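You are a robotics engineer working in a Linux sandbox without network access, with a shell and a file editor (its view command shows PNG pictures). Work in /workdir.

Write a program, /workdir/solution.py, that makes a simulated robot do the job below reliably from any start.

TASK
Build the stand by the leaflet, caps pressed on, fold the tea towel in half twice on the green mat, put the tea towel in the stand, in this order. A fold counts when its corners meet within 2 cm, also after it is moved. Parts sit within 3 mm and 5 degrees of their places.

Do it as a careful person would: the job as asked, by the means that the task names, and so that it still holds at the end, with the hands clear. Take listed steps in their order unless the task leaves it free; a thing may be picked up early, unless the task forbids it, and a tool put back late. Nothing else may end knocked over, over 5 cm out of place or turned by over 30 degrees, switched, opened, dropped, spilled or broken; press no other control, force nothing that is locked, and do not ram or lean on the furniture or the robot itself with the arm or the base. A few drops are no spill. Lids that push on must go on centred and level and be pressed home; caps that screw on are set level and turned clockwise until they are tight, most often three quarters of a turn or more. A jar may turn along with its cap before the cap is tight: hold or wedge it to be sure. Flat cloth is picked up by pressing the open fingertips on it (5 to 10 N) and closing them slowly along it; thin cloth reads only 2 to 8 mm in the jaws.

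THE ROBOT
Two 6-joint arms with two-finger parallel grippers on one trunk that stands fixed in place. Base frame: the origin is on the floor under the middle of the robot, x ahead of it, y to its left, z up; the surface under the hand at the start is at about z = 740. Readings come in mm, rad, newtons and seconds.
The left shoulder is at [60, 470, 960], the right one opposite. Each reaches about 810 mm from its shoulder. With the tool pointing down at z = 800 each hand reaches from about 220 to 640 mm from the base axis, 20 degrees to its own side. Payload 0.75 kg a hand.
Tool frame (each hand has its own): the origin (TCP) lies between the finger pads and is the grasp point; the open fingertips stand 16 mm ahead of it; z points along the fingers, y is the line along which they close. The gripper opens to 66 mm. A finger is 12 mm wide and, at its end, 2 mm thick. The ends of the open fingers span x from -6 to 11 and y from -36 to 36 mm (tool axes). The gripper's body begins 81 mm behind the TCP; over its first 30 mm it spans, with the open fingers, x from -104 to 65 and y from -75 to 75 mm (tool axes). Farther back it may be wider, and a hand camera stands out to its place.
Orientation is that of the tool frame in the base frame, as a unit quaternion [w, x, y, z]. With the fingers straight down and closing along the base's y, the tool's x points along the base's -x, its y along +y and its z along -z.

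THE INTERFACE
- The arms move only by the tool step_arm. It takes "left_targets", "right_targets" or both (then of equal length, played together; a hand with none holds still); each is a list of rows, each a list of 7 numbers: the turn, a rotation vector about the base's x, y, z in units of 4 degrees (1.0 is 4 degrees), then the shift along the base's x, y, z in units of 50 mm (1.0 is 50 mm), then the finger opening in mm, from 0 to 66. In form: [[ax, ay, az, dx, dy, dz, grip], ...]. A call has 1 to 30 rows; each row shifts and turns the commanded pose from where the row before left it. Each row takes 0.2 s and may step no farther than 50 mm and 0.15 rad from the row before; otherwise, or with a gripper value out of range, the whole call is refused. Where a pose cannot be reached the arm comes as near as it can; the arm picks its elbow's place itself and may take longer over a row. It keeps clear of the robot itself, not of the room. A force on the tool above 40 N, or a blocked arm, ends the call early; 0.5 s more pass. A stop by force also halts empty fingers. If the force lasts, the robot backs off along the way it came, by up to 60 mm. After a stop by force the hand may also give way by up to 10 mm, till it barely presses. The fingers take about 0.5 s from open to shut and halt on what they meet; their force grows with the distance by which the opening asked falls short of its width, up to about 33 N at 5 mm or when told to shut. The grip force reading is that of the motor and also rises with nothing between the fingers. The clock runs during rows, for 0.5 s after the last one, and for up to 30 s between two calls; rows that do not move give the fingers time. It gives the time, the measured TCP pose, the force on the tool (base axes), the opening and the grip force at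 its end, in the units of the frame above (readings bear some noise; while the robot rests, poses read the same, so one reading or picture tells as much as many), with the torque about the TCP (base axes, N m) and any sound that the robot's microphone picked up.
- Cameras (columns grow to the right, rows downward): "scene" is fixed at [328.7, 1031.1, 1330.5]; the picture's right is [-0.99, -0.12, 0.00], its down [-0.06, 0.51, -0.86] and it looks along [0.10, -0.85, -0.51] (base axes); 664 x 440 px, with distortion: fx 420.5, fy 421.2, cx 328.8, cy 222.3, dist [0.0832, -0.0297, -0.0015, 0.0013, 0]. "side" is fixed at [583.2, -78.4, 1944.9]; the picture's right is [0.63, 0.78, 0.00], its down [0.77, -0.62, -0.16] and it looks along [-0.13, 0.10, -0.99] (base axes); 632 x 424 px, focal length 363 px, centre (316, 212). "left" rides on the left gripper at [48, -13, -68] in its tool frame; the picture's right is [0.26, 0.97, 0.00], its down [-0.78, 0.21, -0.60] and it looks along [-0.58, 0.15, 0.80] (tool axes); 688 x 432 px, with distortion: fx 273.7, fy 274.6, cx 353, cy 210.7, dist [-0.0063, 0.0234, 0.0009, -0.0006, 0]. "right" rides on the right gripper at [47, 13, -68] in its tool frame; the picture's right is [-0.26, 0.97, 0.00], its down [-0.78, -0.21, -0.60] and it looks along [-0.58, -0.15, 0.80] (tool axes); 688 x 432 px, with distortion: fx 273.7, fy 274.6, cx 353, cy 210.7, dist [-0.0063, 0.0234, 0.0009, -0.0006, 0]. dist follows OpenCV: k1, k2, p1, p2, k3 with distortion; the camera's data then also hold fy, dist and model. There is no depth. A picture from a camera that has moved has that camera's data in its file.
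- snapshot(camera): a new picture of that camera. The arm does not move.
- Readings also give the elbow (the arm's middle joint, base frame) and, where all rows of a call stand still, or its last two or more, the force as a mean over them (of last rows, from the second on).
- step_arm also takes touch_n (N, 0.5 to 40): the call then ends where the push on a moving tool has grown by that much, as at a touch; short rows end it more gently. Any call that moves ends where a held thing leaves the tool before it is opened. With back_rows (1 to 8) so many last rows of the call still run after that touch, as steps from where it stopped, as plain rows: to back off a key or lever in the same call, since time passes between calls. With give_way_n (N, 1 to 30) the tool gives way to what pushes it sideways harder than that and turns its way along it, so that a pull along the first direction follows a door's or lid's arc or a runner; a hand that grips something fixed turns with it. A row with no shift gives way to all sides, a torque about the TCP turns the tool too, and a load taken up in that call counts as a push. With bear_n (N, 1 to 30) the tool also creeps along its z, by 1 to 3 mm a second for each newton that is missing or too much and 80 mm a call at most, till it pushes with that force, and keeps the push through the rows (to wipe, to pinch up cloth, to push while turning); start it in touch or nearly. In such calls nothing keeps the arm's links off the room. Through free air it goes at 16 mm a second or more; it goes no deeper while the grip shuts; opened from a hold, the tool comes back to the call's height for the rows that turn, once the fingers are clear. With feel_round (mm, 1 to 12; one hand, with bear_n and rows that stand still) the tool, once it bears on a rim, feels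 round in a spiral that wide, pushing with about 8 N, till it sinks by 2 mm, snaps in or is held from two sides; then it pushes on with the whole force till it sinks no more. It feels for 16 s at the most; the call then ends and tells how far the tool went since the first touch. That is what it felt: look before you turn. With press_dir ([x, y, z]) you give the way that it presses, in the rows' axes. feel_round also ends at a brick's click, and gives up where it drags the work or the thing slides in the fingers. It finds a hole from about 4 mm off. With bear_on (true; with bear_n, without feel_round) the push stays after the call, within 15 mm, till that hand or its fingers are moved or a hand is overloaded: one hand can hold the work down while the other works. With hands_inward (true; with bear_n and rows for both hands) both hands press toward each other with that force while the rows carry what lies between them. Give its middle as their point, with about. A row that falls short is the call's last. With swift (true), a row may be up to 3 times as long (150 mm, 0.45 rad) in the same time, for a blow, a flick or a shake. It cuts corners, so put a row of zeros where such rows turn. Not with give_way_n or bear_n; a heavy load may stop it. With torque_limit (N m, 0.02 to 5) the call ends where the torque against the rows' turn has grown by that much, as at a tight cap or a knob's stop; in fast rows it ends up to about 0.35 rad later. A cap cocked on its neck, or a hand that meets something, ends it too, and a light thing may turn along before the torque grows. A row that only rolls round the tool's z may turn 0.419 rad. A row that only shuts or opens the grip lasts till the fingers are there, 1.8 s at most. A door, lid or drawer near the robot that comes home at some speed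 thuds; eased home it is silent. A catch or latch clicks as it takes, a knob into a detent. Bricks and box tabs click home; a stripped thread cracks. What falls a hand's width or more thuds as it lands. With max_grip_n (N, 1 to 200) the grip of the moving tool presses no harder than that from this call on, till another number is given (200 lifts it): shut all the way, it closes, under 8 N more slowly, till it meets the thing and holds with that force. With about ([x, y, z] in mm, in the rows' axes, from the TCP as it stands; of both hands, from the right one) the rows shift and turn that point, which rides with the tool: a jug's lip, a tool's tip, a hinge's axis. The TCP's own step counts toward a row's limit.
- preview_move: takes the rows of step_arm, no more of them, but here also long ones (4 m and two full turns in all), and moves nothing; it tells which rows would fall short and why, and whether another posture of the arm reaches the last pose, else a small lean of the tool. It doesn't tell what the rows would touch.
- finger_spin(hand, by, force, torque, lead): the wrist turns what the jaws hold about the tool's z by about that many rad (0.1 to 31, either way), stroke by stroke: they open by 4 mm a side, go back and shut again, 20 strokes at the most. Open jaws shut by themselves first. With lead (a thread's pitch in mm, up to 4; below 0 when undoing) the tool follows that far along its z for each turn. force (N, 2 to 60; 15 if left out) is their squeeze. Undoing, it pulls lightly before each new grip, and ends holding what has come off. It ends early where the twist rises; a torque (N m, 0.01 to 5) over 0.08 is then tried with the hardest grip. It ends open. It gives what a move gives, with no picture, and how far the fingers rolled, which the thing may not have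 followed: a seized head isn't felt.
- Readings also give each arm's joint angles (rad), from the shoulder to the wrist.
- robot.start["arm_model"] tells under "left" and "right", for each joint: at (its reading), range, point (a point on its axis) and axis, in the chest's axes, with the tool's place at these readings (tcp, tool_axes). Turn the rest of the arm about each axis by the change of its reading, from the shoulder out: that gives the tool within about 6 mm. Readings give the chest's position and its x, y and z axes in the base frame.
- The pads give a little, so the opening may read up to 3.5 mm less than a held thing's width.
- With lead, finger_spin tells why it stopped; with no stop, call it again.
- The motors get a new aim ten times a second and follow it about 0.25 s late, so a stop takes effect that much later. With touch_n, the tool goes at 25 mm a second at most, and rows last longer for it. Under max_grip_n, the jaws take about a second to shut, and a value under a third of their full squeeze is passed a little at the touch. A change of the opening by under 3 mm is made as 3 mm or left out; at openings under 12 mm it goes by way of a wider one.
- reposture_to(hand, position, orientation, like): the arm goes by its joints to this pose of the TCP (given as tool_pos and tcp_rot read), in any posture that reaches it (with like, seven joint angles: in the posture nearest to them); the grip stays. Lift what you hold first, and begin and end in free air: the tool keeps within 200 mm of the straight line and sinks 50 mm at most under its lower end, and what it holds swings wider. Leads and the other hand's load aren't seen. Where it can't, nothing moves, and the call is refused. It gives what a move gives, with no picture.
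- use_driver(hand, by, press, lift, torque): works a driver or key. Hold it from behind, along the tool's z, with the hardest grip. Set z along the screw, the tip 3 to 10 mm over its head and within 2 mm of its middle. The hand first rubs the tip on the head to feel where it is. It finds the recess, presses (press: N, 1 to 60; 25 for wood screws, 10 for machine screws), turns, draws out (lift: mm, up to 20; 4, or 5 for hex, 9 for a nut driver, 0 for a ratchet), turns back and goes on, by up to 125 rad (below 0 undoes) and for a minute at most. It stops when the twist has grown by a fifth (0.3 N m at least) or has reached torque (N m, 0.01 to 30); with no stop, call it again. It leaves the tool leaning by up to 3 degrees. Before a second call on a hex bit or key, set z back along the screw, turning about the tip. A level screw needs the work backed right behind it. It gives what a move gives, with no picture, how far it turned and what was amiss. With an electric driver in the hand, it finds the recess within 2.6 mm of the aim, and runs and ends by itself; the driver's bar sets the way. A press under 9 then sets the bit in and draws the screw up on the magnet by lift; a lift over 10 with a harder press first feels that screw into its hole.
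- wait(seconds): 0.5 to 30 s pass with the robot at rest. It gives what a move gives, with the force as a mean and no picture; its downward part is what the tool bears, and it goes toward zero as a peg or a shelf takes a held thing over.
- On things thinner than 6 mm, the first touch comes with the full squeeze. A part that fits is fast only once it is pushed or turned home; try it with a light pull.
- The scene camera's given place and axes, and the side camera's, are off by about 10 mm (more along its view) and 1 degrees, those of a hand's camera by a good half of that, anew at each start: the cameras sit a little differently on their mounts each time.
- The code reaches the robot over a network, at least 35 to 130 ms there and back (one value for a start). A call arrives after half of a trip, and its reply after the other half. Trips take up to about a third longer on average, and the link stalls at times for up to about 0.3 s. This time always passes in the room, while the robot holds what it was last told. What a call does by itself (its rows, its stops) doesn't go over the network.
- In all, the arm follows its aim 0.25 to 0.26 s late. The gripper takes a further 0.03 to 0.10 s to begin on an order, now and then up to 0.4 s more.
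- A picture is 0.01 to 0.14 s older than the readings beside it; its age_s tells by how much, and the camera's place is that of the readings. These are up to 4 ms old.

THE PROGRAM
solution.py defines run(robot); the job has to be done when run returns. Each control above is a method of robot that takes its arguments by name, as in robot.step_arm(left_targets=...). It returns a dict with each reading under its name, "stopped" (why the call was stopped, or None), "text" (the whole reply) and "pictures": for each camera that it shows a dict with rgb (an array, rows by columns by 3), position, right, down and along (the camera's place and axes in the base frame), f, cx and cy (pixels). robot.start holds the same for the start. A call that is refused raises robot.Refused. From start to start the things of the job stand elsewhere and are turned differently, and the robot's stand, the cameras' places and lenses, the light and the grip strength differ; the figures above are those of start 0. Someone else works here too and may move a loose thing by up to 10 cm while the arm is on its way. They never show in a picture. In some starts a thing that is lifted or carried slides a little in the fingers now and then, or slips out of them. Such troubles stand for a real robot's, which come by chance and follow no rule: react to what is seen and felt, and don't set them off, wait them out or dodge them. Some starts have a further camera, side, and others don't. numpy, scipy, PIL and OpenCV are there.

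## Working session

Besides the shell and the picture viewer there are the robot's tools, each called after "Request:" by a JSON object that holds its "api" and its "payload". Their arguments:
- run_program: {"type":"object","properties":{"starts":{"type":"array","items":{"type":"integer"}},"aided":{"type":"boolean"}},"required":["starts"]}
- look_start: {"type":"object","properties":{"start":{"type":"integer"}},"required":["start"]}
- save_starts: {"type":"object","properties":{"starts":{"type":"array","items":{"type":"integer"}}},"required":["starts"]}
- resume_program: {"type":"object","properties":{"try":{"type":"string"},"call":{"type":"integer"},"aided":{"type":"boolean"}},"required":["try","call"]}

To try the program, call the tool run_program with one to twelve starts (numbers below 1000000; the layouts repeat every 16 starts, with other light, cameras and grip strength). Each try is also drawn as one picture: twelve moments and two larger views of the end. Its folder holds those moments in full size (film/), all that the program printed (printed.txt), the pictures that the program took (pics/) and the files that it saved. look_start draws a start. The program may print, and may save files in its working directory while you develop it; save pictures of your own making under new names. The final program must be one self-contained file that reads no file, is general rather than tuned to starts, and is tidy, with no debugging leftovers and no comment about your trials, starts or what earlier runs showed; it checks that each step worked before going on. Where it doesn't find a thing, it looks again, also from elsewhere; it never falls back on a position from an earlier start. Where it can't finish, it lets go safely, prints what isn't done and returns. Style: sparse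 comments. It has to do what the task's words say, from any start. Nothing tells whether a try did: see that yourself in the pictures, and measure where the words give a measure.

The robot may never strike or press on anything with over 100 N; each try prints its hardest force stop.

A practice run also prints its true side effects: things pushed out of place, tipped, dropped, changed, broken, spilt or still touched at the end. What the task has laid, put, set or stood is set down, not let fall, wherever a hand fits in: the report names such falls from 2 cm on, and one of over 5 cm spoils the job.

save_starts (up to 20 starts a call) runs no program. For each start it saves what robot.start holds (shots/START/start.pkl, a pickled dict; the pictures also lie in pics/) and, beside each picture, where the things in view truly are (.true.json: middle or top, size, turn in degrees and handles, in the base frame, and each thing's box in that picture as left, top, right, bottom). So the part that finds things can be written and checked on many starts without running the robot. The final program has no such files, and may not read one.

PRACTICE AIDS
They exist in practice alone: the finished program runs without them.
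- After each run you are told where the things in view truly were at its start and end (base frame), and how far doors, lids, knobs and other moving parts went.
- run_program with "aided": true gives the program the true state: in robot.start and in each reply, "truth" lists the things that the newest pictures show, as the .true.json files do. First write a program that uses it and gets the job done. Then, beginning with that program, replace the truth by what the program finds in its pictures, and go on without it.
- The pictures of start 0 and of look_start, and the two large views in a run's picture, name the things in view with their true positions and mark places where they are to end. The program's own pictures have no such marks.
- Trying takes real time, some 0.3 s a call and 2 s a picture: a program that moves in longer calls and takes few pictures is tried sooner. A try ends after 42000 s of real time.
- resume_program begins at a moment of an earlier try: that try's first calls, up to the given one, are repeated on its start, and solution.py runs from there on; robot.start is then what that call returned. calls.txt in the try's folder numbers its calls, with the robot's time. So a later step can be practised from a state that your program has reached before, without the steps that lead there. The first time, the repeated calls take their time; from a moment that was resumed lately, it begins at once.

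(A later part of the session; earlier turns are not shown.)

View /workdir/start0/pics/000_side.png

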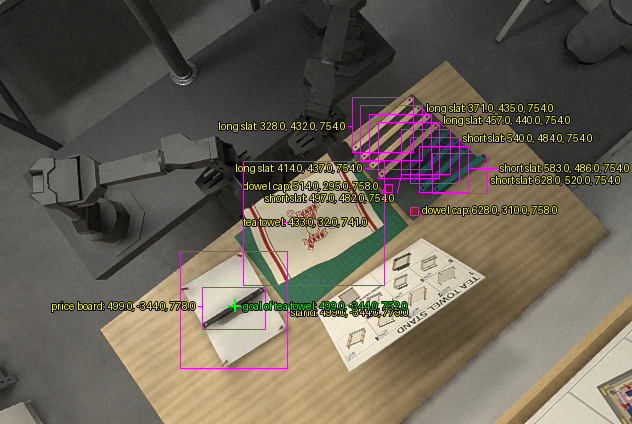

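View /workdir/start0/pics/000_scene.png

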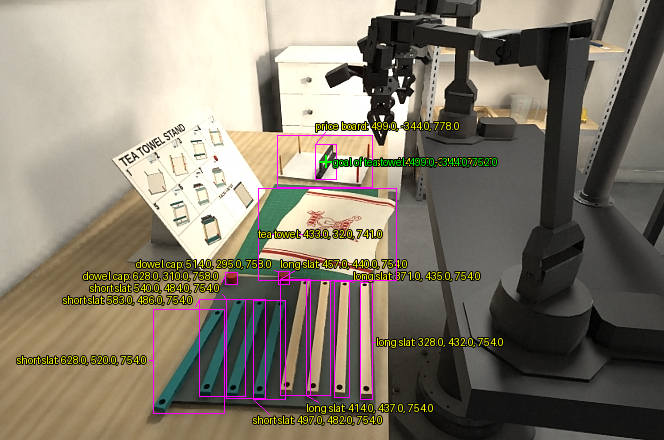

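```bash
cd /workdir && grep -E "TROUBLE|CHECKPOINT|SOUND|TAKE|HELD|PECK|SEAT|SLID|BUILT|STAND|BAR|TOWEL|check" runs/076_start28/log.txt | cut -c1-190 | head -120
```

```text
CHECKPOINT calibrating the hands 40 t 65.6
TOWEL [480. -45. 741.] -20.0 0.86 home [402. -46. 741.]
TOWEL [405. -51. 741.] -4.0 0.88 home [402. -46. 741.]
CHECKPOINT making room 85 t 136.3
BAR price board [ 471.55 -465.83  751.89] 100.11 0.74 1
TAKE right price board 6.9 [-1.   -1.41 46.52] [-0.  0.]
STAND [ 471.38 -465.8   751.15] 10.0 0.7920333 moved [ 0.97 -0.43 -0.6 ] [-0.01 -0.02 -0.11]
CHECKPOINT clearing the base 106 t 168.3
BAR long slat [315.   299.06 740.05] -86.11 0.98 2
TAKE left long slat 16.8 [-0.76  1.22 19.64] [-0.  0.]
BAR long slat [347.93   1.42 743.33] 0.04 0.9 1
TAKE right long slat 16.8 [-2.08  4.85 18.07] [-0.  0.]
HELD [-2.09 -0.44 18.14] -0.17 [-0.07 -0.  ] 0.7413307
   shot 141 right check t 228.2 [ 350.33 -423.67  906.05]
   check 0.897869 [-0.03  0.95  0.47]
PECK long slat [-0.5  0.   0. ] [-11.63   1.19] [0.31 0.11 5.47 0.31 0.04 5.58] [ -0.22  -1.15 -11.63  -0.54  -1.17   1.21]
STAND [ 470.73 -465.37  751.37] 9.66 0.9051837 moved [-0.56  0.53  0.22] [-0.08 -0.02 -0.33]
PECK long slat [-0.5  0.   0. ] [-7.73 -6.21] [ 0.02 -0.94  5.21  0.02  0.02  5.26] [-0.78 -1.62 -7.7  -0.79 -0.23 -6.18]
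SEAT [ 1.43 -0.66] [-1.7  1.1  8.4] [-2.9   0.16  0.38]
STAND [ 467.93 -464.78  751.14] 8.92 0.78782177 moved [-2.66  1.06 -0.22] [-0.04 -0.04 -0.74]
BUILT 1 1.0 call 172
CHECKPOINT part 1 of the stand 172 t 275.7
BAR long slat [394.77 343.12 749.53] 97.28 0.99 3
TAKE left long slat 16.8 [-0.66  0.65 20.29] [-0.  0.]
BAR long slat [346.01   2.12 742.1 ] -0.06 0.9 1
TAKE right long slat 16.8 [-1.26  2.82 19.12] [-0.  0.]
HELD [-1.26 -0.51 19.07] -0.23 [0.29 0.  ] 0.76726097
   shot 198 right check t 321.4 [ 348.29 -420.98  904.1 ]
   check 0.9025185 [0.13 0.38 0.14]
PECK long slat [-0.5  0.   0. ] [-3.42 -9.05] [0.03 0.19 4.73 0.03 0.7  5.95] [ 0.68 -0.67 -3.39  0.61  0.23 -9.04]
SEAT [ 1.31 -0.91] [0.2 0.4 2.8] [ 0.59 -0.6   0.2 ]
STAND [ 467.46 -465.56  751.25] 9.08 0.7152248 moved [-0.58 -0.71  0.1 ] [-0.02 -0.03  0.16]
BUILT 2 1.0 call 213
CHECKPOINT part 2 of the stand 213 t 344.3
BAR short slat [516.77 399.66 750.  ] 97.27 0.98 2
TAKE left short slat 16.8 [-1.    1.57 19.59] [-0.  0.]
BAR short slat [346.85   4.1  742.66] 179.36 0.9 1
TAKE right short slat 16.8 [-1.21  3.23 19.32] [-0.  0.]
HELD [-1.21 -0.32 19.39] -0.22 [0.04 0.  ] 0.71945703
   shot 240 right check t 391.0 [ 345.64 -422.69  904.39]
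   check 0.7763976 [-0.08  0.86  0.15]
PECK short slat [-0.5  0.   0. ] [-5.38 -6.59] [-0.12 -0.26  5.16 -0.12 -0.57  6.17] [-0.99  0.13 -5.38 -0.99  0.31 -6.59]
SEAT [ 0.56 -0.31] [2.7 0.5 9.2] [-0.8   0.81  0.12]
STAND [ 467.36 -465.77  750.99] 9.1 0.75462896 moved [-0.13 -0.19 -0.26] [-0.03  0.06  0.02]
BUILT 3 1.0 call 256
CHECKPOINT part 3 of the stand 256 t 418.8
BAR short slat [559.19 404.98 749.93] 97.27 0.98 2
TAKE left short slat 16.8 [-0.67  1.17 20.27] [-0.  0.]
BAR short slat [346.8    3.41 742.09] 0.23 0.88 1
TAKE right short slat 16.8 [-2.99  5.06 18.59] [-0.  0.]
HELD [-2.99 -0.41 18.58] -0.12 [0.29 0.  ] 0.8740256
   shot 281 right check t 463.4 [ 344.33 -423.45  904.55]
   check 0.83872765 [0.37 1.07 0.16]
PECK short slat [-0.5  0.   0. ] [-6.03 -5.3 ] [ 0.03 -1.75  2.32  0.02 -0.85  3.99] [-0.2  -0.4  -6.03 -0.21  0.98 -5.3 ]
SEAT [ 0.7  -0.83] [-0.6  0.   6.2] [-0.    0.55 -0.06]
STAND [ 467.45 -466.05  750.75] 9.27 0.7504906 moved [ 0.05 -0.29 -0.24] [-0.03  0.    0.17]
BUILT 4 1.0 call 298
CHECKPOINT part 4 of the stand 298 t 491.6
CHECKPOINT extra 303 t 500.1
BAR long slat [436.78 348.79 749.25] 97.33 0.99 2
TAKE left long slat 16.8 [-0.93  1.18 18.63] [-0.  0.]
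BAR long slat [346.86   2.38 742.9 ] 0.16 0.91 1
TAKE right long slat 16.8 [-2.23  4.72 19.25] [-0.  0.]
HELD [-2.23 -0.46 19.27] -0.03 [-0.07  0.  ] 0.7967192
   shot 329 right check t 543.5 [ 344.81 -424.21  905.07]
   check 0.8337405 [0.12 0.77 0.16]
PECK long slat [-0.5  0.   0. ] [-4.35 -6.1 ] [ 1.94 -0.15  0.91  1.91  0.12  4.73] [ 0.66  0.35 -4.32  0.66  0.74 -6.08]
SEAT [ 0.66 -0.09] [-0.7  0.4  3.8] [0.86 0.2  0.28]
STAND [ 466.59 -465.93  750.49] 8.95 0.7204444 moved [-0.83  0.26 -0.26] [-0.05  0.01 -0.32]
BUILT 5 1.0 call 355
CHECKPOINT part 5 of the stand 355 t 583.4
BAR long slat [479.49 354.28 749.54] 97.3 0.99 1
TAKE left long slat 16.8 [ 0.43  2.09 18.44] [-0.  0.]
BAR long slat [348.36   3.41 743.2 ] 0.26 0.93 1
TAKE right long slat 16.8 [-4.66  6.67 18.78] [-0.  0.]
HELD [-4.66 -0.35 18.84] -0.1 [0.11 0.  ] 0.7380271
   shot 382 right check t 628.4 [ 344.58 -425.35  904.09]
   check 0.81590617 [0.25 0.98 0.08]
PECK long slat [-0.5  0.   0. ] [  3.04 -13.85] [-0.02  0.46  4.97 -0.02  0.14  4.86] [ -1.13   0.21   3.    -1.69   0.49 -13.94]
STAND [ 464.87 -465.4   750.29] 9.2 0.8126572 moved [-1.62  0.79 -0.2 ] [-0.04  0.03  0.25]
PECK long slat [-0.5  0.   0. ] [3.11 2.73] [ 0.56 -0.18  3.86  0.55 -0.12  3.14] [0.94 0.38 3.16 0.94 0.34 2.77]
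STAND [ 465.09 -465.42  750.04] 9.15 0.8237141 moved [ 0.22 -0.05 -0.25] [-0.05  0.03 -0.05]
SLID
BAR long slat [345.4   -5.76 742.74] 178.93 0.92 1
TAKE right long slat 16.8 [-4.    5.45 19.84] [-0.  0.]
HELD [-4.   -0.41 19.89] -0.11 [-0.07  0.  ] 0.83322245
   shot 439 right check t 711.8 [ 342.46 -426.13  905.51]
   check 0.80283576 [0.49 0.37 0.07]
SLID
BAR long slat [345.75  -4.05 743.4 ] 179.07 0.91 1
TAKE right long slat 16.8 [-4.15  6.88 16.8 ] [-0.  0.]
HELD [-4.15 -0.28 16.87] -0.26 [0.24 0.  ] 0.84313715
   shot 460 right check t 743.6 [ 342.06 -426.02  904.36]
   check 0.78735745 [0.4  0.48 0.09]
PECK long slat [-2.2  0.   0. ] [  3.98 -12.57] [1.8  0.74 4.38 1.8  1.22 3.75] [  0.53   0.73   4.01  -0.01   2.61 -12.59]
STAND [ 462.37 -465.92  750.31] 10.15 0.6781447 moved [-2.77 -0.06  0.27] [-0.04  0.02  0.99]
SLID
BAR long slat [347.63  -7.09 743.27] 178.96 0.88 1
TAKE right long slat 16.8 [-3.49  6.47 19.42] [-0.  0.]
HELD [-3.49 -0.4  19.46] -0.16 [0.22 0.  ] 0.6169606
   shot 504 right check t 810.0 [ 338.78 -429.37  906.96]
   check 0.8378049 [0.49 0.93 0.2 ]
PECK long slat [0.  1.7 0. ] [ -2.16 -14.96] [ 0.1  -2.71  4.84  0.07 -0.74  1.34] [  6.93  -1.98  -1.84   6.57   2.85 -14.67]
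STAND [ 455.86 -467.76  750.13] 11.06 0.7377327 moved [-6.73 -0.67 -0.21] [-0.04  0.02  0.91]
SLID
BAR long slat [342.27  -4.02 742.67] 179.25 0.92 1
TAKE right long slat 16.8 [-4.82  6.37 19.12] [-0.  0.]
HELD [-4.82 -0.46 19.16] -0.2 [0.19 0.  ] 0.85531026
   shot 550 right check t 879.1 [ 330.63 -431.36  906.15]
   check 0.7931213 [0.57 0.19 0.14]
PECK long slat [ 0.  -1.7  0. ] [  3.61 -10.88] [0.44 1.3  3.48 0.44 2.24 4.29] [ -1.06   1.28   3.57  -1.47   2.96 -10.96]
STAND [ 455.38 -468.42  750.05] 11.46 0.72215074 moved [-0.6  -0.55 -0.09] [-0.04  0.02  0.39]
PECK long slat [1.5 0.  0. ] [  4.08 -15.83] [-1.35 -0.28  5.3  -1.35  1.21  4.35] [ -0.78  -0.44   4.05  -1.56   2.13 -15.92]
BAR long slat [340.92  -4.71 743.21] 179.38 0.9 1
TAKE right long slat 16.8 [-2.23  6.29 19.37] [-0.  0.]
HELD [-2.23 -0.3  19.42] 0.21 [-0.02  0.  ] 0.7604678
   shot 601 right check t 953.9 [ 329.92 -431.84  905.25]
   check 0.6414121 [-1.23  0.85 -0.02]
PECK long slat [-2.  2.  0.] [3.9  0.17] [ 2.25 -2.29  6.14  2.24 -0.81  4.94] [ 4.65 -1.56  4.12  4.62 -0.03  0.38]
STAND [ 451.76 -468.51  749.97] 12.38 0.8239007 moved [-3.56  0.63 -0.08] [-0.05  0.03  0.92]
```

```bash
cd /workdir && sed -n '/CHECKPOINT part 9/,$p' runs/076_start22/log.txt | grep -v "shot\|settle" | cut -c1-170 | head -70
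```

```text
CHECKPOINT part 9 of the stand 487 t 833.2
   cap [503.15 279.72 748.  ] 0.76 [0.76 0.81 0.81 0.81 0.77 0.83 0.83]
CAP [504.4  279.72 750.65] [-0.07 -1.    0.07] 0.83
TAKE cap 21.8 [0.88 2.48 7.18] [33.  0.]
TURN [ 0.27 -0.15  0.95]
   cap [347.95   2.09 750.25] 0.95 [0.92 0.83 0.88 0.88 0.85 0.87 0.87]
CAP [347.95   2.09 750.25] [0. 0. 1.] 0.95
   cap [347.62   2.66 751.  ] 0.66 [0.64 0.61 0.61 0.61 0.61 0.63 0.63]
CAP [347.62   2.66 751.  ] [0. 0. 1.] 0.66
   cap [347.73   3.65 749.5 ] 0.67 [0.65 0.62 0.62 0.62 0.62 0.64 0.64]
CAP [347.73   3.65 749.5 ] [0. 0. 1.] 0.67
   cap [347.21   3.13 750.25] 0.9 [0.87 0.8  0.84 0.84 0.83 0.85 0.85]
CAP [347.21   3.13 750.25] [0. 0. 1.] 0.9
TAKE cap 22.7 [-2.88  1.32 11.51] [-0.  0.]
STUB [-0.8 -0.5  0. ] 0.96 in hand [-0.5  -0.1  -0.03] 0.98
      home [ 4.27 -2.62 -0.96  0.76] [1 1 1 0 1 1]
      home [ 1.8  -0.24 -0.21  0.06] [0 1 1 0 1 0]
      home [-0.07 -0.49  0.5   0.05] [1 0 0 0 0 1]
      home [ 2.13  0.53  1.69 -0.07] [1 1 1 0 1 1]
      home [ 0.45 -0.07  0.21  0.17] [0 0 0 0 0 0]
   touch [-0.15 -0.03  1.2 ] [ 0.2 -0.1  1.8]
   press 3 [-5.6  -0.24 -0.66] [-0.01  0.75 -0.74] [ 0.6 -0.5  0.9]
   press 5 [-5.82 -0.27 -0.04] [ 0.07  0.42 -0.73] [ 3.9 -1.1  4.7]
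   press 7 [-5.92 -0.26 -0.1 ] [ 0.07  0.41 -0.84] [ 1.6 -1.2  8.3]
   press 10 [-5.92 -0.26 -0.1 ] [ 0.07  0.42 -0.72] [ 1.4  0.9 11. ]
   press 14 [-6.03 -0.33 -0.11] [ 0.1   0.31 -0.48] [ 0.9 -1.5 14.4]
   press 18 [-13.58  -0.53  -5.05] [ 0.09  1.81 -0.92] [ 1.4 -0.1  4.8]
   press 22 [-16.92  -0.66  -8.03] [ 0.05  2.5  -0.64] [ 0.6 -1.2  3.2]
   press 2 [-14.21   0.    -0.77] [ 0.08  1.8  -0.73] [-8.1 -1.   5. ]
TROUBLE 555 a cap did not stay on its dowel | add_cap
PEEK 556 trouble [[223,256,741],[215,-138,723],[481,-164,741],[497,234,741]] gaps [274,-22,0] [266,-26,18]
SLATS s(559,-284,736)0.40 [607.65 344.72 757.  ]
   cap [607.34 344.51 756.25] 0.96 [0.92 0.87 0.82 0.88 0.88 0.86 0.87]
CAP [607.34 344.51 756.25] [0. 0. 1.] 0.96
TAKE cap 21.8 [-2.69  1.43 10.51] [-0.  0.]
   cap [347.5    5.15 749.2 ] 0.88 [0.85 0.81 0.82 0.82 0.83 0.83 0.84]
CAP [347.5    5.15 749.2 ] [0. 0. 1.] 0.88
TAKE cap 22.1 [-2.92  1.51 11.29] [-0.  0.]
STUB [ 1.  -0.7  0. ] 0.93 in hand [-0.8  -0.06 -0.05] 0.98
      home [ 4.84 -1.58 -1.28  0.56] [1 1 1 0 1 1]
      home [-0.62 -1.7   0.22  0.56] [1 1 1 0 1 1]
      home [ 0.82  1.25 -0.14 -0.03] [1 1 1 0 1 1]
      home [ 0.47  0.49 -0.24  0.1 ] [1 0 0 0 0 0]
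      home [ 0.94 -0.73  1.15 -0.04] [1 1 1 0 1 0]
      home [-0.27  0.47 -0.45  0.1 ] [1 0 0 0 0 0]
      home [2.36 0.29 0.88 0.33] [0 1 1 0 1 1]
      home [ 0.29  0.88 -0.75  0.1 ] [1 0 0 0 0 0]
      home [-0.22 -0.03  1.04  0.09] [0 0 0 0 0 0]
   touch [-0.95 -0.28  0.23] [0.3 0.3 1.8]
   press 3 [-5.92  0.15 -0.8 ] [ 0.27  0.65 -0.63] [ 3.5 -0.5 -1. ]
   press 5 [-5.99  0.04 -0.19] [ 0.15  0.62 -0.87] [ 0.1 -1.2  5.2]
   press 7 [-5.99  0.07 -0.11] [ 0.18  0.51 -0.87] [ 1.2 -1.2  9.7]
   press 10 [-6.37  0.17 -0.59] [ 0.07  0.49 -0.62] [ 0.3 -0.3 11.9]
   press 14 [-7.33  0.13 -1.35] [-0.11  0.8  -0.73] [ 0.8 -1.2 13.9]
   press 18 [-7.36  0.16 -0.21] [ 0.01  0.82 -0.75] [-1.2 -0.9 21. ]
   press 22 [-10.74  -0.28  -3.8 ] [-0.22  1.59 -0.73] [-0.3 -1.2 16. ]
   press 26 [-14.88  -0.55  -6.54] [-0.26  2.15 -0.79] [ 0.9 -1.7 13. ]
   press 2 [-13.22   0.8   -2.35] [-0.08  1.95 -0.88] [-6.   0.3  1.2]
   cap [ 296.63 -459.96  750.25] 0.88 [0.89 0.89 0.89 0.86 0.95 0.95 0.86]
CAP [ 297.13 -459.71  748.65] [-0.96 -0.26  0.07] 0.95
CAPPED [-23.03  -2.61 -56.22]
TROUBLE 650 a cap did not stay on its dowel | add_cap
PEEK 651 trouble [[220,288,732],[232,-108,668],[433,-128,741],[486,222,741]] gaps [266,-66,9] [201,-20,73]
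   cap [ 296.28 -459.9   751.45] 0.87 [0.88 0.89 0.89 0.86 0.94 0.94 0.86]
CAP [ 296.78 -459.95  749.7 ] [-0.97 -0.23  0.07] 0.94
CAPPED [-23.38  -2.86 -55.17]
SLATS s(560,-283,737)0.43 []
TROUBLE 689 no cap was found | add_cap set_cap pass_cap
PEEK 690 trouble [[220,288,732],[232,-108,668],[433,-128,741],[486,222,741]] gaps [266,-66,9] [201,-20,73]
   cap [ 296.68 -459.86  750.7 ] 0.87 [0.89 0.89 0.89 0.86 0.95 0.95 0.86]
```

```bash
cd /workdir/dev && cat > t41.py <<'E'
from lib import *
S=shots('076_start28')
Q=[s for s in S if s.tag in ('hover','engaged','check') and 375<s.n<425]
print([(s.tag,s.n) for s in Q])
grid([s.rgb for s in Q[:4]],labels=[s.tag+str(s.n) for s in Q])
E
python3 t41.py; grep -E "TOWEL|PEEK" ../runs/076_start22/log.txt | head; nproc; free -g
```

```text
[('check', 382), ('hover', 384), ('engaged', 393), ('hover', 401), ('engaged', 412), ('hover', 420)]
TOWEL [363.  21. 741.] -10.0 0.65 home [363.    48.59 741.  ]
PEEK 59 towel [[247,251,741],[213,-147,708],[467,-194,741],[520,204,741]] gaps [273,-47,0] [254,-47,33]
TOWEL [357.  42. 741.] -4.0 0.64 home [357.    48.59 741.  ]
PEEK 83 towel [[220,257,739],[216,-137,724],[480,-164,741],[497,238,741]] gaps [277,-19,2] [264,-27,17]
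PEEK 556 trouble [[223,256,741],[215,-138,723],[481,-164,741],[497,234,741]] gaps [274,-22,0] [266,-26,18]
PEEK 651 trouble [[220,288,732],[232,-108,668],[433,-128,741],[486,222,741]] gaps [266,-66,9] [201,-20,73]
PEEK 690 trouble [[220,288,732],[232,-108,668],[433,-128,741],[486,222,741]] gaps [266,-66,9] [201,-20,73]
PEEK 729 trouble [[220,288,732],[232,-108,668],[433,-128,741],[486,222,741]] gaps [266,-66,9] [201,-20,73]
2
               total        used        free      shared  buff/cache   available
Mem:               3           0           3           0           0           3
Swap:              0           0           0
```

View /workdir/view/a.png

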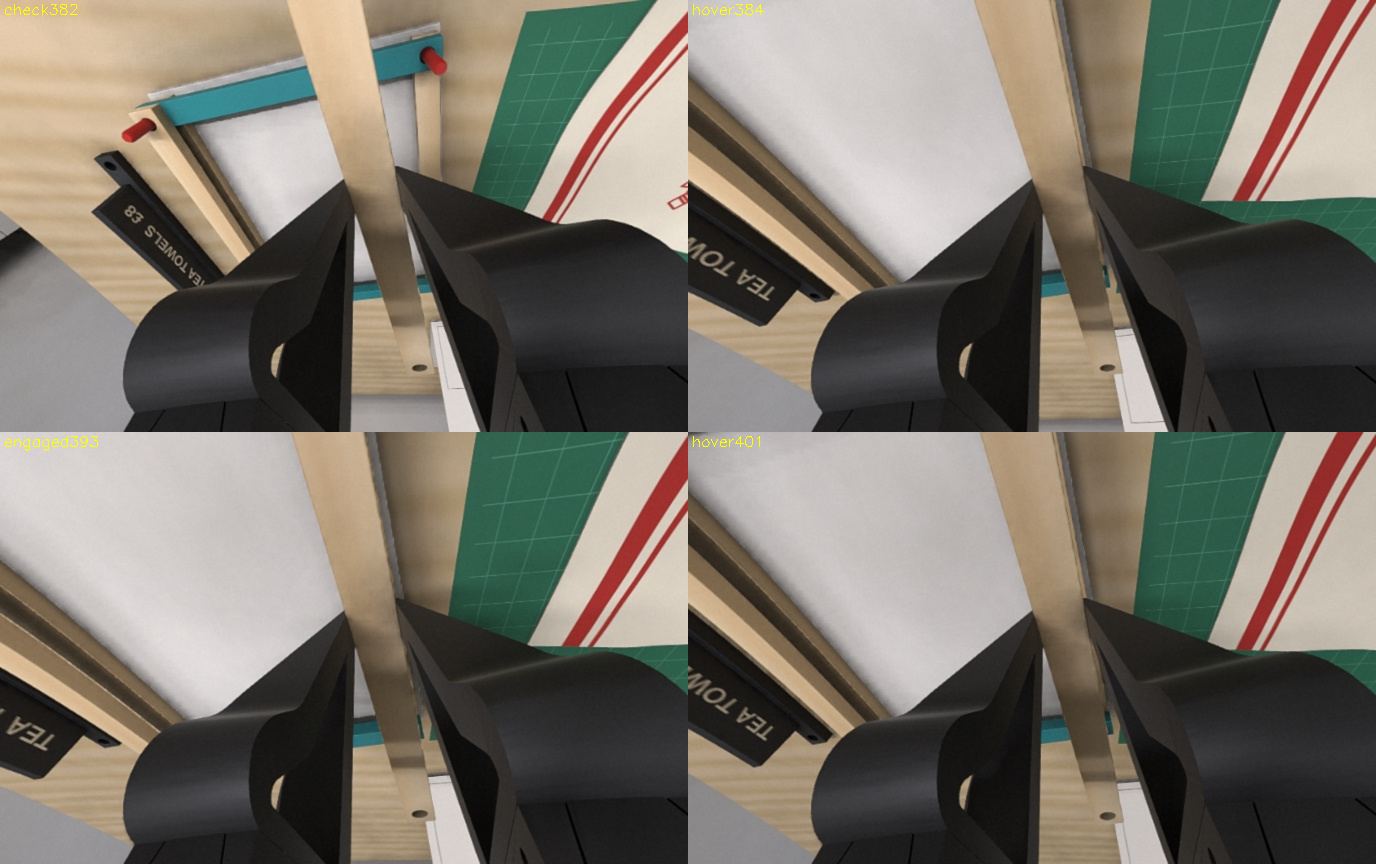

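```bash
cd /workdir/dev && cat > t42.py <<'E'
from lib import *
for r in sys.argv[1:]:
    print('==',r); print(*[l for l in open(rundir(r)+'/log.txt') if l.startswith('cal ')][1:3],end='')
    S=shots(r); E=records(r,'stand')
    class B: pass
    for _,n,pose,k in E[:8]:
        b=B(); b.built=LEAFLET[:k]; b.capped=[]; shape=Builder.stand_shape(b)
        Q=[s for s in S if s.tag=='stand' and s.n<=n][-2:]+[s for s in S if s.tag=='check' and s.n>n][:1]
        out=[]
        for s in Q:
            if s.tag=='check':
                bar=LEAFLET[k][0]; s=s.without(bar.shape.corners,s.tool@frame([0,0,19],rx(np.pi)))
            p,sup=fit(shape,pose,[s],np.array([3,3,0.05,0.01,0.01,1]))
            d=inverse(pose)@p; out.append(np.r_[d[:2,3],deg(turn_of(d))[2],sup])
        print(n,k,xyy(pose),*out)
E
python3 t42.py 076_start28 076_start22 076_start25
```

```text
== 076_start28
cal right [-1.43 -0.03  0.14  0.96  2.91  2.45  9.21 -5.95 -7.32  0.53  0.56  0.14 -0.    0.02 -0.03  0.12]
 cal pairs 5756 misfit 0.35 [680 677 672 671 680 666 418 653 593 672 665 669 667 654 652 545 652 626]
106 0 [ 471.38 -465.8   751.15   10.  ] [-0.36  0.83  0.03  0.89] [-0.01 -0.49  0.08  0.9 ] [0.03 0.98 0.05 0.88]
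156 0 [ 470.73 -465.37  751.37    9.66] [-0.1   0.28  0.09  0.84] [ 0.08 -0.38  0.16  0.54] [-1.14  0.48  0.16  0.16]
172 1 [ 467.93 -464.78  751.14    8.92] [-0.01  0.12 -0.    0.87] [-0.09 -1.02  0.07  0.88] [0.19 0.4  0.06 0.88]
213 2 [ 467.46 -465.56  751.25    9.08] [-0.45  0.87  0.04  0.75] [ 0.15 -0.07  0.02  0.85] [-0.03  0.86  0.01  0.78]
256 3 [ 467.36 -465.77  750.99    9.1 ] [-0.21  1.02 -0.03  0.71] [ 0.05 -0.02 -0.03  0.92] [ 0.41  1.11 -0.03  0.83]
298 4 [ 467.45 -466.05  750.75    9.27] [-0.03  1.43 -0.16  0.7 ] [-0.22 -0.16  0.05  0.89] [ 0.21  0.78 -0.19  0.8 ]
355 5 [ 466.59 -465.93  750.49    8.95] [ 0.13  1.05 -0.09  0.63] [-0.21 -0.08 -0.03  0.82] [ 0.3   1.05 -0.04  0.78]
399 5 [ 464.87 -465.4   750.29    9.2 ] [0.04 0.29 0.03 0.7 ] [-0.02 -0.25  0.17  0.62] [0.71 0.39 0.13 0.79]
== 076_start22
cal right [ 0.66  0.25 -0.17 -3.38  1.58  2.83 -2.96 -1.01  1.66 -0.17  0.28  0.08 -0.03 -0.01  0.01 -0.  ]
 cal pairs 5370 misfit 0.22 [678 662 655 603 656 640 474 650 631 662 640 640 632 583 600 198 623 513]
106 0 [ 426.81 -327.3   751.48   13.3 ] [-0.08  0.04  0.02  0.84] [ 0.08 -0.35  0.07  0.89] [-0.01 -0.24  0.02  0.91]
160 1 [ 426.49 -327.69  751.55   13.24] [ 0.07  0.04 -0.02  0.82] [-0.05 -0.15  0.08  0.85] [-0.11  0.22 -0.04  0.91]
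208 2 [ 424.33 -328.43  751.57   13.75] [ 0.06  0.07 -0.02  0.74] [-0.14 -0.49  0.06  0.83] [ 0.07 -0.16 -0.    0.8 ]
246 3 [ 424.14 -328.51  751.4    13.7 ] [0.   0.07 0.   0.76] [-0.2  -0.36  0.04  0.91] [-0.1   0.08 -0.01  0.79]
285 4 [ 424.01 -328.37  751.62   13.65] [-0.11  0.2   0.04  0.72] [-0.29 -0.78  0.06  0.93] [-0.33 -0.16  0.16  0.8 ]
330 5 [ 423.45 -328.44  751.6    13.54] [0.02 0.04 0.01 0.74] [-0.18 -0.57  0.    0.82] [-0.07 -0.03  0.14  0.82]
374 6 [ 422.74 -328.64  751.64   13.71] [0.   0.09 0.04 0.67] [-0.28 -0.17 -0.13  0.75] [-0.14  0.32  0.08  0.85]
416 7 [ 422.98 -328.89  751.96   13.61] [-0.26  0.38  0.13  0.71] [ 0.02 -0.36  0.06  0.93] [-0.15  0.31  0.18  0.89]
== 076_start25
cal right [-2.47 -0.42  0.17  4.59  3.12 -2.35 -2.99  5.46  4.7  -0.05 -0.44 -0.12  0.01  0.    0.05 -0.17]
 cal pairs 4244 misfit 0.23 [586 585 258 573 584 576   0 545 527 579 559 377 565 560 529   0 585 500]
109 0 [ 492.14 -387.94  753.01   12.1 ] [-0.43  0.07  0.16  0.86] [ 0.19  0.03 -0.06  0.9 ] [-0.04  0.62  0.21  0.91]
159 1 [ 491.17 -387.89  753.16   11.87] [-0.32  0.03  0.15  0.85] [ 0.15  0.04 -0.09  0.87] [-0.1   0.03  0.18  0.92]
199 1 [ 491.03 -388.14  752.93   12.01] [-0.01  0.09  0.06  0.87] [ 0.06  0.02 -0.15  0.27] [-0.52  0.52  0.24  0.8 ]
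214 2 [ 490.53 -387.84  752.8    12.02] [-0.35  0.03  0.15  0.78] [ 0.16  0.15 -0.05  0.84] [-0.04  0.12  0.2   0.81]
264 3 [ 490.5  -387.76  752.83   12.03] [-0.31  0.14  0.16  0.75] [-0.01 -0.2  -0.1   0.92] [ 0.03 -0.05  0.19  0.81]
348 4 [ 490.67 -388.11  753.48   12.05] [-0.29  0.12  0.16  0.74] [-0.06 -0.06 -0.13  0.94] [-0.12  0.42  0.29  0.82]
402 5 [ 489.89 -388.01  753.22   11.85] [-0.17  0.05  0.1   0.71] [-0.17 -0.03 -0.17  0.83] [-0.29  0.05  0.28  0.86]
444 5 [ 489.99 -385.24  753.23    9.71] [-0.33 -0.44 -0.16  0.12] [-0.09  0.05  0.01  0.04]
```

```bash
cd /workdir/dev && cat > t43.py <<'E'
from lib import *
r='076_start28'
S=shots(r); E=records(r,'stand')
def wire(im,s,pose,block,c,k):
    lo,hi=block
    for z in (hi[2],):
        P=[[lo[0],lo[1],z],[hi[0],lo[1],z],[hi[0],hi[1],z],[lo[0],hi[1],z],[lo[0],lo[1],z]]
        for a,b in zip(P,P[1:]):
            dots(im,(s.project(apply(pose,np.linspace(a,b,int(norm(np.subtract(a,b))/6)+2)))+0.5)*k-0.5,c,1)
ims=[]
for n in (382,393):
    s=[s for s in S if s.n==n][0]; pose=[e[2] for e in E if e[1]<n][-1]
    k=2; im=cv2.resize(s.rgb,None,fx=k,fy=k,interpolation=cv2.INTER_CUBIC)
    wire(im,s,pose,np.array([[-143,-113,-12],[143,113,0]]),(0,0,255),k)
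    for bar,spot in LEAFLET[:5]: wire(im,s,pose@spot,bar.block,(255,0,255),k)
    for x,y,f,t,rr in stand_shape().rods: dots(im,(s.project(apply(pose,ring(x,y,t,rr,np.arange(8)*np.pi/4)[0]))+0.5)*k-0.5,(0,255,0),1)
    ims.append(im[:,400:1080])
grid(ims)
E
python3 t43.py
```

```text
(no output)
```

View /workdir/view/a.png

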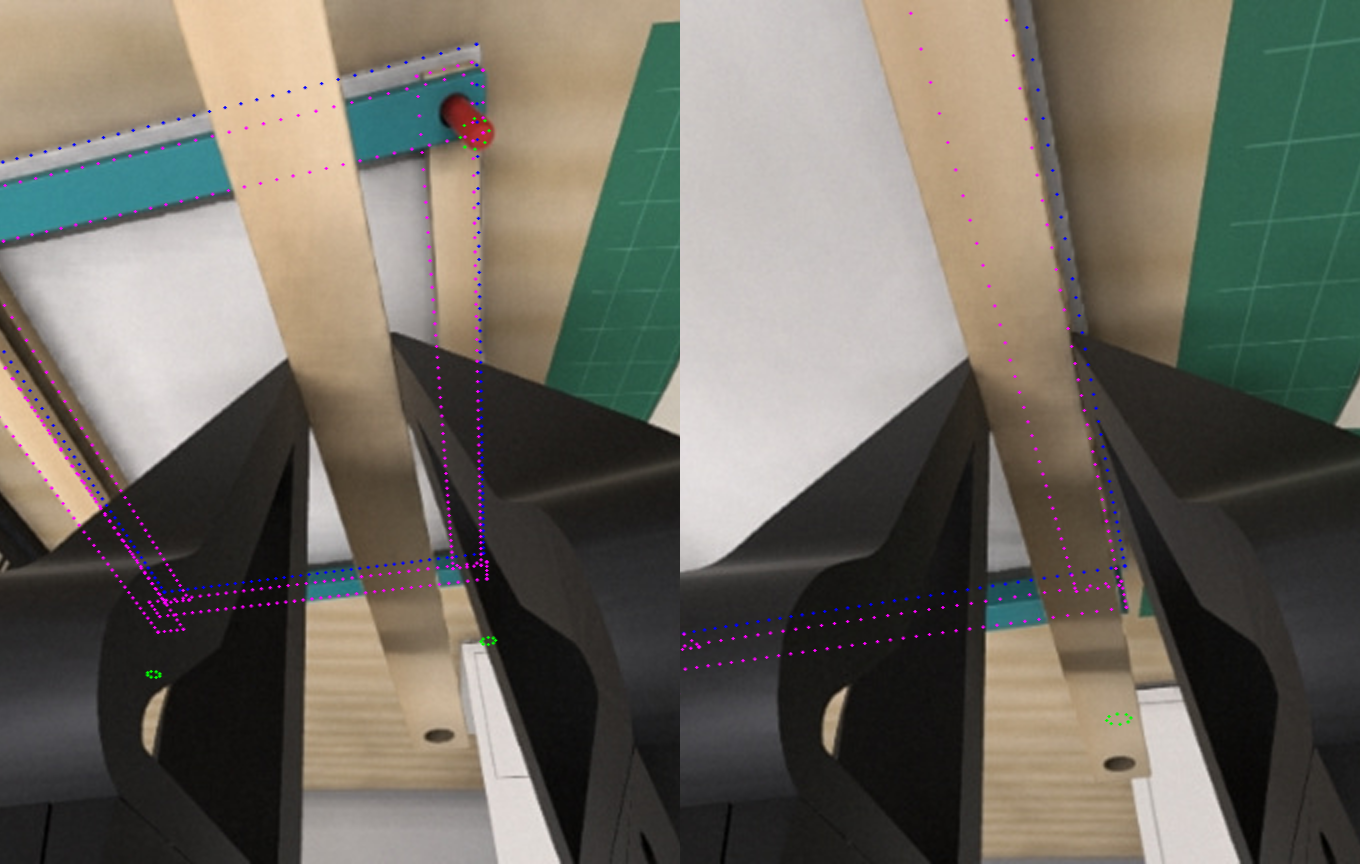

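```bash
cd /workdir && sed -n '/shot 382/,/shot 412/p' runs/076_start28/log.txt | cut -c1-150 | head -45; echo; sed -n '/CHECKPOINT part 5/,/TROUBLE/p' runs/076_start25/log.txt | cut -c1-170 | head -60
```

```text
   shot 382 right check t 628.4 [ 344.58 -425.35  904.09]
   check 0.81590617 [0.25 0.98 0.08]
   shot 384 right hover t 630.5 [ 440.57 -369.36  847.27]
      pivot 0.24 0.52
      home [3.59 2.61 1.13 0.31] [1 1 1 0 1 0]
      home [ 2.07  0.14  0.07 -0.03] [0 1 1 0 1 0]
      home [ 0.56  0.57  0.55 -0.25] [1 0 0 0 0 1]
      home [ 1.16 -1.46  1.85  0.31] [1 1 1 0 1 1]
      home [ 1.31 -0.04  0.35 -0.26] [0 1 1 0 1 0]
      home [ 1.24  0.84  0.77 -0.24] [1 1 1 0 1 1]
      home [-0.27  0.21  0.09  0.1 ] [0 0 0 0 0 0]
   shot 393 right engaged t 643.3 [ 446.71 -366.97  823.43]
      pivot -3.24 0.57
PECK long slat [-0.5  0.   0. ] [  3.04 -13.85] [-0.02  0.46  4.97 -0.02  0.14  4.86] [ -1.13   0.21   3.    -1.69   0.49 -13.94]
   shot 395 right lifted t 644.9 [ 438.44 -369.89  857.73]
      pivot -3.72 0.6
   shot 397 right stand t 647.2 [ 332.85 -425.57  942.8 ]
   shot 399 right stand t 651.0 [ 573.   -539.48  940.99]
STAND [ 464.87 -465.4   750.29] 9.2 0.8126572 moved [-1.62  0.79 -0.2 ] [-0.04  0.03  0.25]
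   shot 401 right hover t 655.1 [ 439.51 -369.73  846.98]
      pivot -3.72 0.6
      home [4.41 1.89 1.35 0.38] [1 1 1 0 1 0]
      home [ 3.11 -0.74  1.15 -0.19] [1 1 1 0 1 0]
      home [-0.76  0.31  0.92 -0.19] [0 1 1 0 1 0]
      home [-0.28  1.04 -1.14 -0.32] [1 0 0 0 0 1]
      home [0.87 0.2  0.61 0.38] [0 1 1 0 1 1]
      home [ 0.38  1.34  0.31 -0.42] [1 0 0 0 0 1]
      home [ 0.18 -0.33  1.55  0.05] [0 0 0 0 0 0]
   press 6 [ 0.21 -0.19  0.12] [-0.09 -0.58 -0.  ] [ 4.2  2.7 12.7]
   press 10 [-0.4  -0.56 -0.12] [ 0.04 -0.69 -0.  ] [ 5.2  1.6 12.9]
   shot 412 right engaged t 670.5 [ 442.96 -366.37  831.83]

CHECKPOINT part 5 of the stand 402 t 660.3
   shot 404 left bar t 662.8 [481.57 385.58 879.68]
BAR long slat [464.53 384.57 750.06] -93.32 0.99 1
TAKE left long slat 16.7 [-1.95  2.63 18.8 ] [-0.  0.]
   shot 416 right bar t 687.4 [351.27  18.41 868.43]
BAR long slat [344.64   9.96 742.4 ] 179.6 0.92 1
      settle [ 1.35  1.32  5.65  0.47 -0.07  0.24]
      settle [ 0.19  0.13 -0.69  0.03  0.4   0.34]
TAKE right long slat 16.7 [-0.49  2.35 18.38] [-0.  0.]
   shot 423 right ref t 697.4 [344.17   7.81 760.8 ]
HELD [-0.49  0.73 18.41] -0.67 [ 0.02 -0.01] 0.62749356
      pivot 2.44 0.49
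   shot 425 right check t 701.5 [ 371.   -351.18  906.12]
   check 0.8664635 [-0.29  0.05  0.07]
   shot 427 right hover t 703.6 [ 463.21 -291.    846.45]
      pivot 2.44 0.55
      home [0.54 0.6  3.32 0.63] [1 1 1 0 1 1]
      home [ 0.83 -1.14  0.39  0.17] [1 1 1 0 1 1]
      home [-0.98  0.38 -1.01 -0.1 ] [0 1 1 0 1 0]
      home [-0.55  0.82 -0.76 -0.2 ] [1 0 0 0 0 1]
      home [ 0.99  0.49  1.01 -0.17] [0 1 1 0 1 0]
      home [ 0.68  0.5   0.57 -0.17] [0 0 0 0 0 0]
   shot 435 right engaged t 714.9 [ 467.97 -291.18  825.61]
      pivot 2.56 0.66
PECK long slat [-0.5  0.   0. ] [-6.37 -5.6 ] [-0.82 -1.25  4.09 -0.82 -0.4   4.84] [-0.51 -1.37 -6.36 -0.51 -0.48 -5.58]
   press 6 [ 2.9   1.65 -0.1 ] [ 0.17 -0.64  0.22] [ 4.2  1.5 11.7]
   press 10 [ 2.94  1.72 -0.21] [ 0.28 -0.75  0.21] [ 4.   1.9 13.8]
SEAT [ 7.13 11.11] [ 4.   1.9 13.8] [ 2.56 -0.08  9.12]
   shot 440 right lifted t 722.7 [ 464.46 -292.7   848.94]
      pivot 4.64 0.87
   shot 442 right stand t 725.0 [ 358.23 -350.45  942.02]
   shot 444 right stand t 728.9 [ 603.48 -455.58  940.47]
STAND [ 489.99 -385.24  753.23] 9.71 0.09083821 moved [0.67 2.69 0.04] [-0.   -0.   -2.14]
   SOUND 445 heard: thud
   shot 446 right survey t 732.8 [ 343.02 -430.05 1040.11]
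   SOUND 447 heard: thud
   shot 448 right survey t 735.0 [ 509.73 -380.4  1040.54]
   shot 450 right stand t 739.0 [275.2  -42.16 940.85]
   shot 452 right stand t 742.9 [ 502.85 -182.55  939.53]
STAND [397.09 -95.01 751.37] 0.84 0.21 moved [-4.13  3.31  0.06] [-0.    0.   -2.17]
   shot 454 right survey t 746.6 [ 339.48 -432.51 1041.83]
   shot 456 right survey t 748.8 [ 508.53 -380.2  1042.09]
TROUBLE 456 the stand was not found | add mount measure_stand
```

```bash
cd /workdir/dev && cat > t41.py <<'E'
from lib import *
S=shots(sys.argv[1]); a,b=int(sys.argv[2]),int(sys.argv[3])
Q=[s for s in S if a<=s.n<=b and (len(sys.argv)<5 or s.tag in sys.argv[4].split(','))]
print([(s.tag,s.n) for s in Q])
grid([s.rgb for s in Q[:9]],labels=[s.tag+str(s.n) for s in Q],cols=3 if len(Q)>4 else 2,scale=0.7 if len(Q)>4 else 1)
E
python3 t41.py 076_start25 415 444
```

```text
[('bar', 416), ('ref', 423), ('check', 425), ('hover', 427), ('engaged', 435), ('lifted', 440), ('stand', 442), ('stand', 444)]
```

View /workdir/view/a.png

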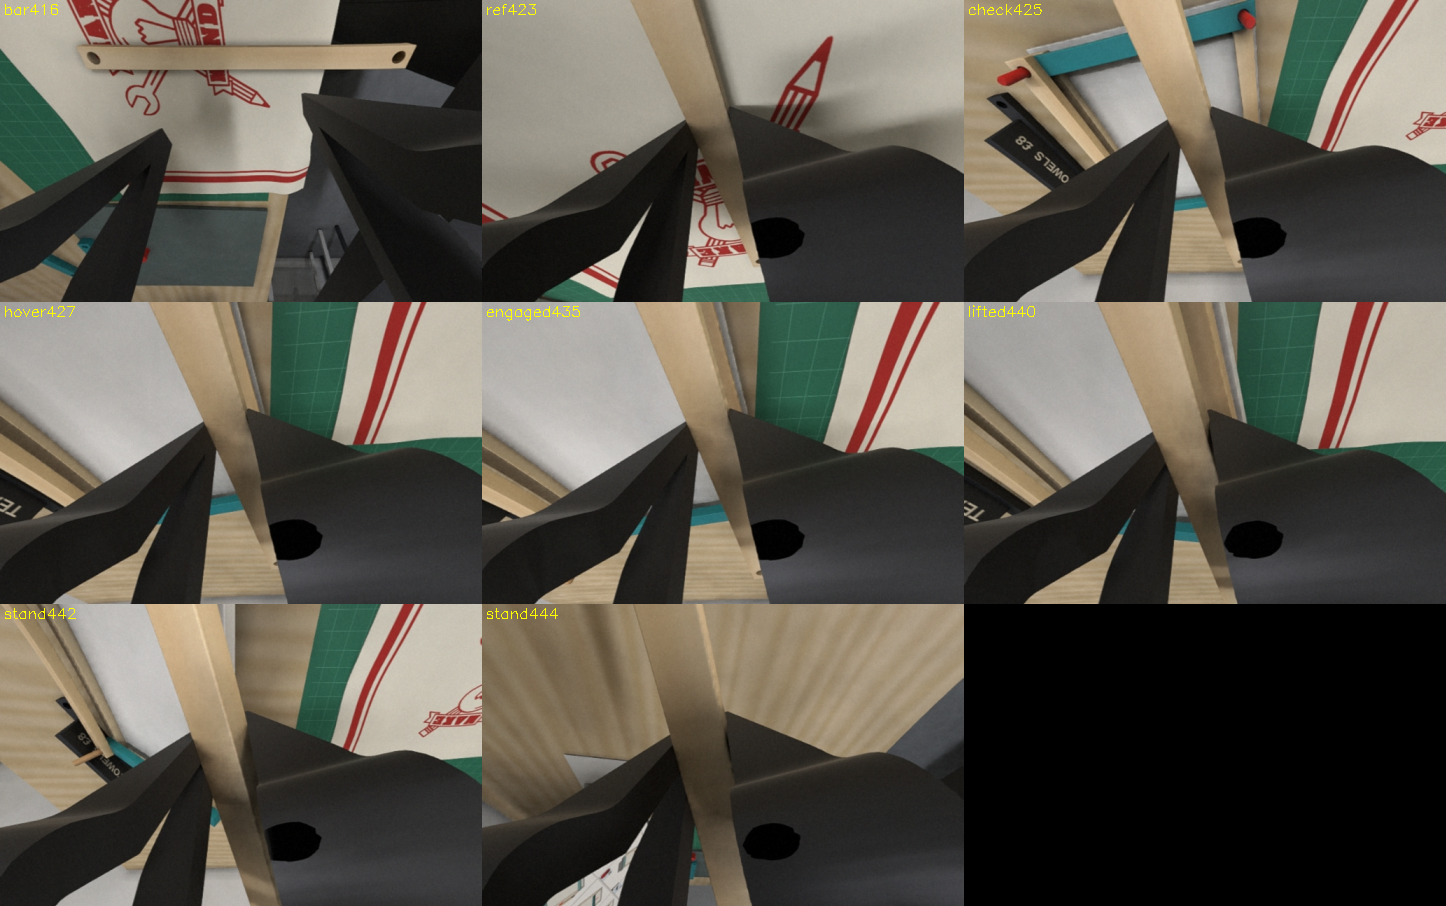

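```bash
cd /workdir && sed -n '430,442p' runs/076_start25/calls.txt | cut -c1-250; cd dev; python3 - <<'E'
from lib import *
a=Arm('right',start(25))
for e in records('076_start25','step'):
    if 432<=e[1]<=440:
        n,aim,read,F,M,mf,sl=e[2][0]; print(e[1],a.fk(aim)[:3,3],a.fk(read)[:3,3],deg(read-aim),F,M)
E
cat > /workdir/dev/e37.py <<'E'
def things(job, names=('slat', 'stand')):
    for t in job.truth or []:
        if any(n in t['name'] for n in names) and t.get('centre', [0, 0])[1] < -150: say('  ', {k: v for k, v in t.items() if k not in ('box', 'size')})
def run(robot):
    try:
        job = restored(Job, robot, 76, 402); arm = job.right
        job.note(robot.start)
        job.shoot(arm, 'jam'); things(job)
        target = apply(job.stand, [0, 100, 30])
        job.travel(job.left, view_pose(job.left, target, -1.3, 330, 0, 55), opening=66); job.shoot(job.left, 'side'); things(job)
        job.note(robot.step_arm(right_targets=[[0, 0, 0, 0, 0, 0, 26]] * 3))
        job.shoot(job.left, 'side'); things(job); job.shoot(arm, 'jam')
    except Exception:
        say(traceback.format_exc())
E
cd /workdir; python3 dev/build.py dev/devtools.py dev/e37.py
```

```text
430 708.4 s step_arm
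431 709.9 s step_arm
432 711.6 s step_arm
433 713.2 s step_arm
434 714.9 s step_arm
435 715.0 s snapshot
436 718.4 s step_arm
437 719.6 s step_arm
438 720.7 s step_arm
439 722.7 s step_arm
440 722.8 s snapshot
441 725.0 s step_arm
442 725.1 s snapshot
432 [ 477.52 -280.97  840.83] [ 474.7 -279.7  834.5] [ 0.28  0.64  0.27  0.03 -0.31  0.73] [ 1.1 -0.7  0.6] [-0.01  0.02 -0.03]
433 [ 476.4  -278.96  840.58] [ 474.9 -279.5  835. ] [ 0.05  0.54  0.31 -0.11 -0.43  0.48] [0.7 0.9 1.8] [-0.01  0.09 -0.03]
434 [ 476.37 -278.57  829.12] [ 475.5 -279.2  824.6] [ 0.02  0.48  0.17 -0.15 -0.33  0.45] [-1.3 -0.2  3.5] [ 0.01 -0.06  0.04]
436 [ 477.45 -279.61  794.26] [ 478.5 -278.9  800.3] [ 0.07 -0.63 -0.26 -0.11  0.66  0.28] [-5.5 -2.8 18.3] [0.   0.22 0.15]
437 [ 471.6  -282.48  795.18] [ 478.4 -278.8  800.2] [ 0.09 -0.2  -0.77 -0.19 -0.57 -0.05] [ 4.2  1.5 11.7] [-0.01  0.01  0.2 ]
438 [ 468.74 -283.77  790.44] [ 478.4 -278.7  800. ] [ 0.07 -0.71 -0.88 -0.15 -0.82 -0.11] [ 4.   1.9 13.8] [-0.05  0.08  0.14]
439 [ 482.46 -278.91  875.37] [ 472.6 -282.6  847. ] [ 0.11  2.75  1.35  0.   -0.67  0.56] [ 0.3  0.  -7.9] [ 0.29 -0.16  0.  ]
```

Request:
{"api": "resume_program", "payload": {"try": "076_start25", "call": 436, "aided": true}}

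```text
start 25: the program ran to its end; ended at 725 s after 6 calls; force stops 0; side effects: none; picture: runs/077_start25/film.png
truly, at the start (base frame, mm): stand middle [501.0, -383.0, 779.0], turned -77.0 degrees; long slat middle [338.0, 394.0, 754.0], turned -93.0 degrees; long slat middle [381.0, 392.0, 754.0], turned -93.0 degrees; long slat middle [423.0, 390.0, 754.0], turned -93.0 degrees; long slat middle [466.0, 388.0, 754.0], turned -93.0 degrees; short slat middle [511.0, 426.0, 754.0], turned -93.0 degrees; short slat middle [754.0, 363.0, 745.0], turned 103.0 degrees; short slat middle [596.0, 421.0, 754.0], turned -93.0 degrees; short slat middle [639.0, 419.0, 754.0], turned -93.0 degrees; price board middle [501.0, -383.0, 778.0], turned -77.0 degrees; dowel cap middle [548.0, 357.0, 758.0], turned 177.0 degrees; dowel cap middle [642.0, 241.0, 758.0], turned -170.0 degrees; tea towel middle [525.0, -4.0, 741.0], its own corners [[364.0, 190.0, 741.0], [401.0, -208.0, 741.0], [677.0, -194.0, 741.0], [640.0, 206.0, 741.0]], 100% lying open; green mat top [485.0, -20.0, 740.0], turned -90.0 degrees; stand top [501.0, -383.0, 752.0], turned -77.0 degrees; slat board middle [488.0, 387.0, 744.0], turned -93.0 degrees
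truly, at the end (base frame, mm): stand middle [499.0, -384.0, 779.0], turned -77.0 degrees; long slat middle [522.0, -481.0, 757.0], turned 13.0 degrees; long slat middle [478.0, -286.0, 757.0], turned 13.0 degrees; long slat middle [521.0, -481.0, 779.0], turned 13.0 degrees; long slat middle [476.0, -287.0, 805.0], turned 12.0 degrees; short slat middle [626.0, -354.0, 768.0], turned 102.0 degrees; short slat middle [754.0, 363.0, 745.0], turned 103.0 degrees; short slat middle [372.0, -412.0, 768.0], turned 103.0 degrees; short slat middle [639.0, 419.0, 754.0], turned -93.0 degrees; price board middle [543.0, -567.0, 766.0], turned -167.0 degrees; dowel cap middle [548.0, 357.0, 758.0], turned 177.0 degrees; dowel cap middle [642.0, 241.0, 758.0], turned -170.0 degrees; tea towel middle [411.0, 2.0, 741.0], its own corners [[261.0, 201.0, 729.0], [281.0, -198.0, 741.0], [557.0, -193.0, 741.0], [535.0, 208.0, 741.0]], 100% lying open; green mat top [485.0, -20.0, 740.0], turned -90.0 degrees; stand top [499.0, -384.0, 752.0], turned -77.0 degrees; stand leaflet middle [788.0, -10.0, 873.0], turned -93.0 degrees
```

```bash
cd /workdir && cut -c1-220 runs/077_start25/log.txt | grep -v "757\|768\|779" | head -20; cd dev; python3 t41.py 077_start25 0 1000
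```

```text
   shot 404 right jam t 718.4 [ 471.31 -290.37  802.05]
   {'name': 'long slat', 'centre': [476.0, -287.0, 805.0], 'yaw': 13.0, 'tilt': 8, 'foot_top_z': [780.0, 831.0]}
   shot 406 left side t 723.1 [ 414.8  -104.42  969.08]
   shot 408 left side t 724.7 [ 414.9  -104.63  968.68]
   shot 409 right jam t 724.7 [ 469.19 -291.19  791.23]
[('jam', 404), ('side', 406), ('side', 408), ('jam', 409)]
```

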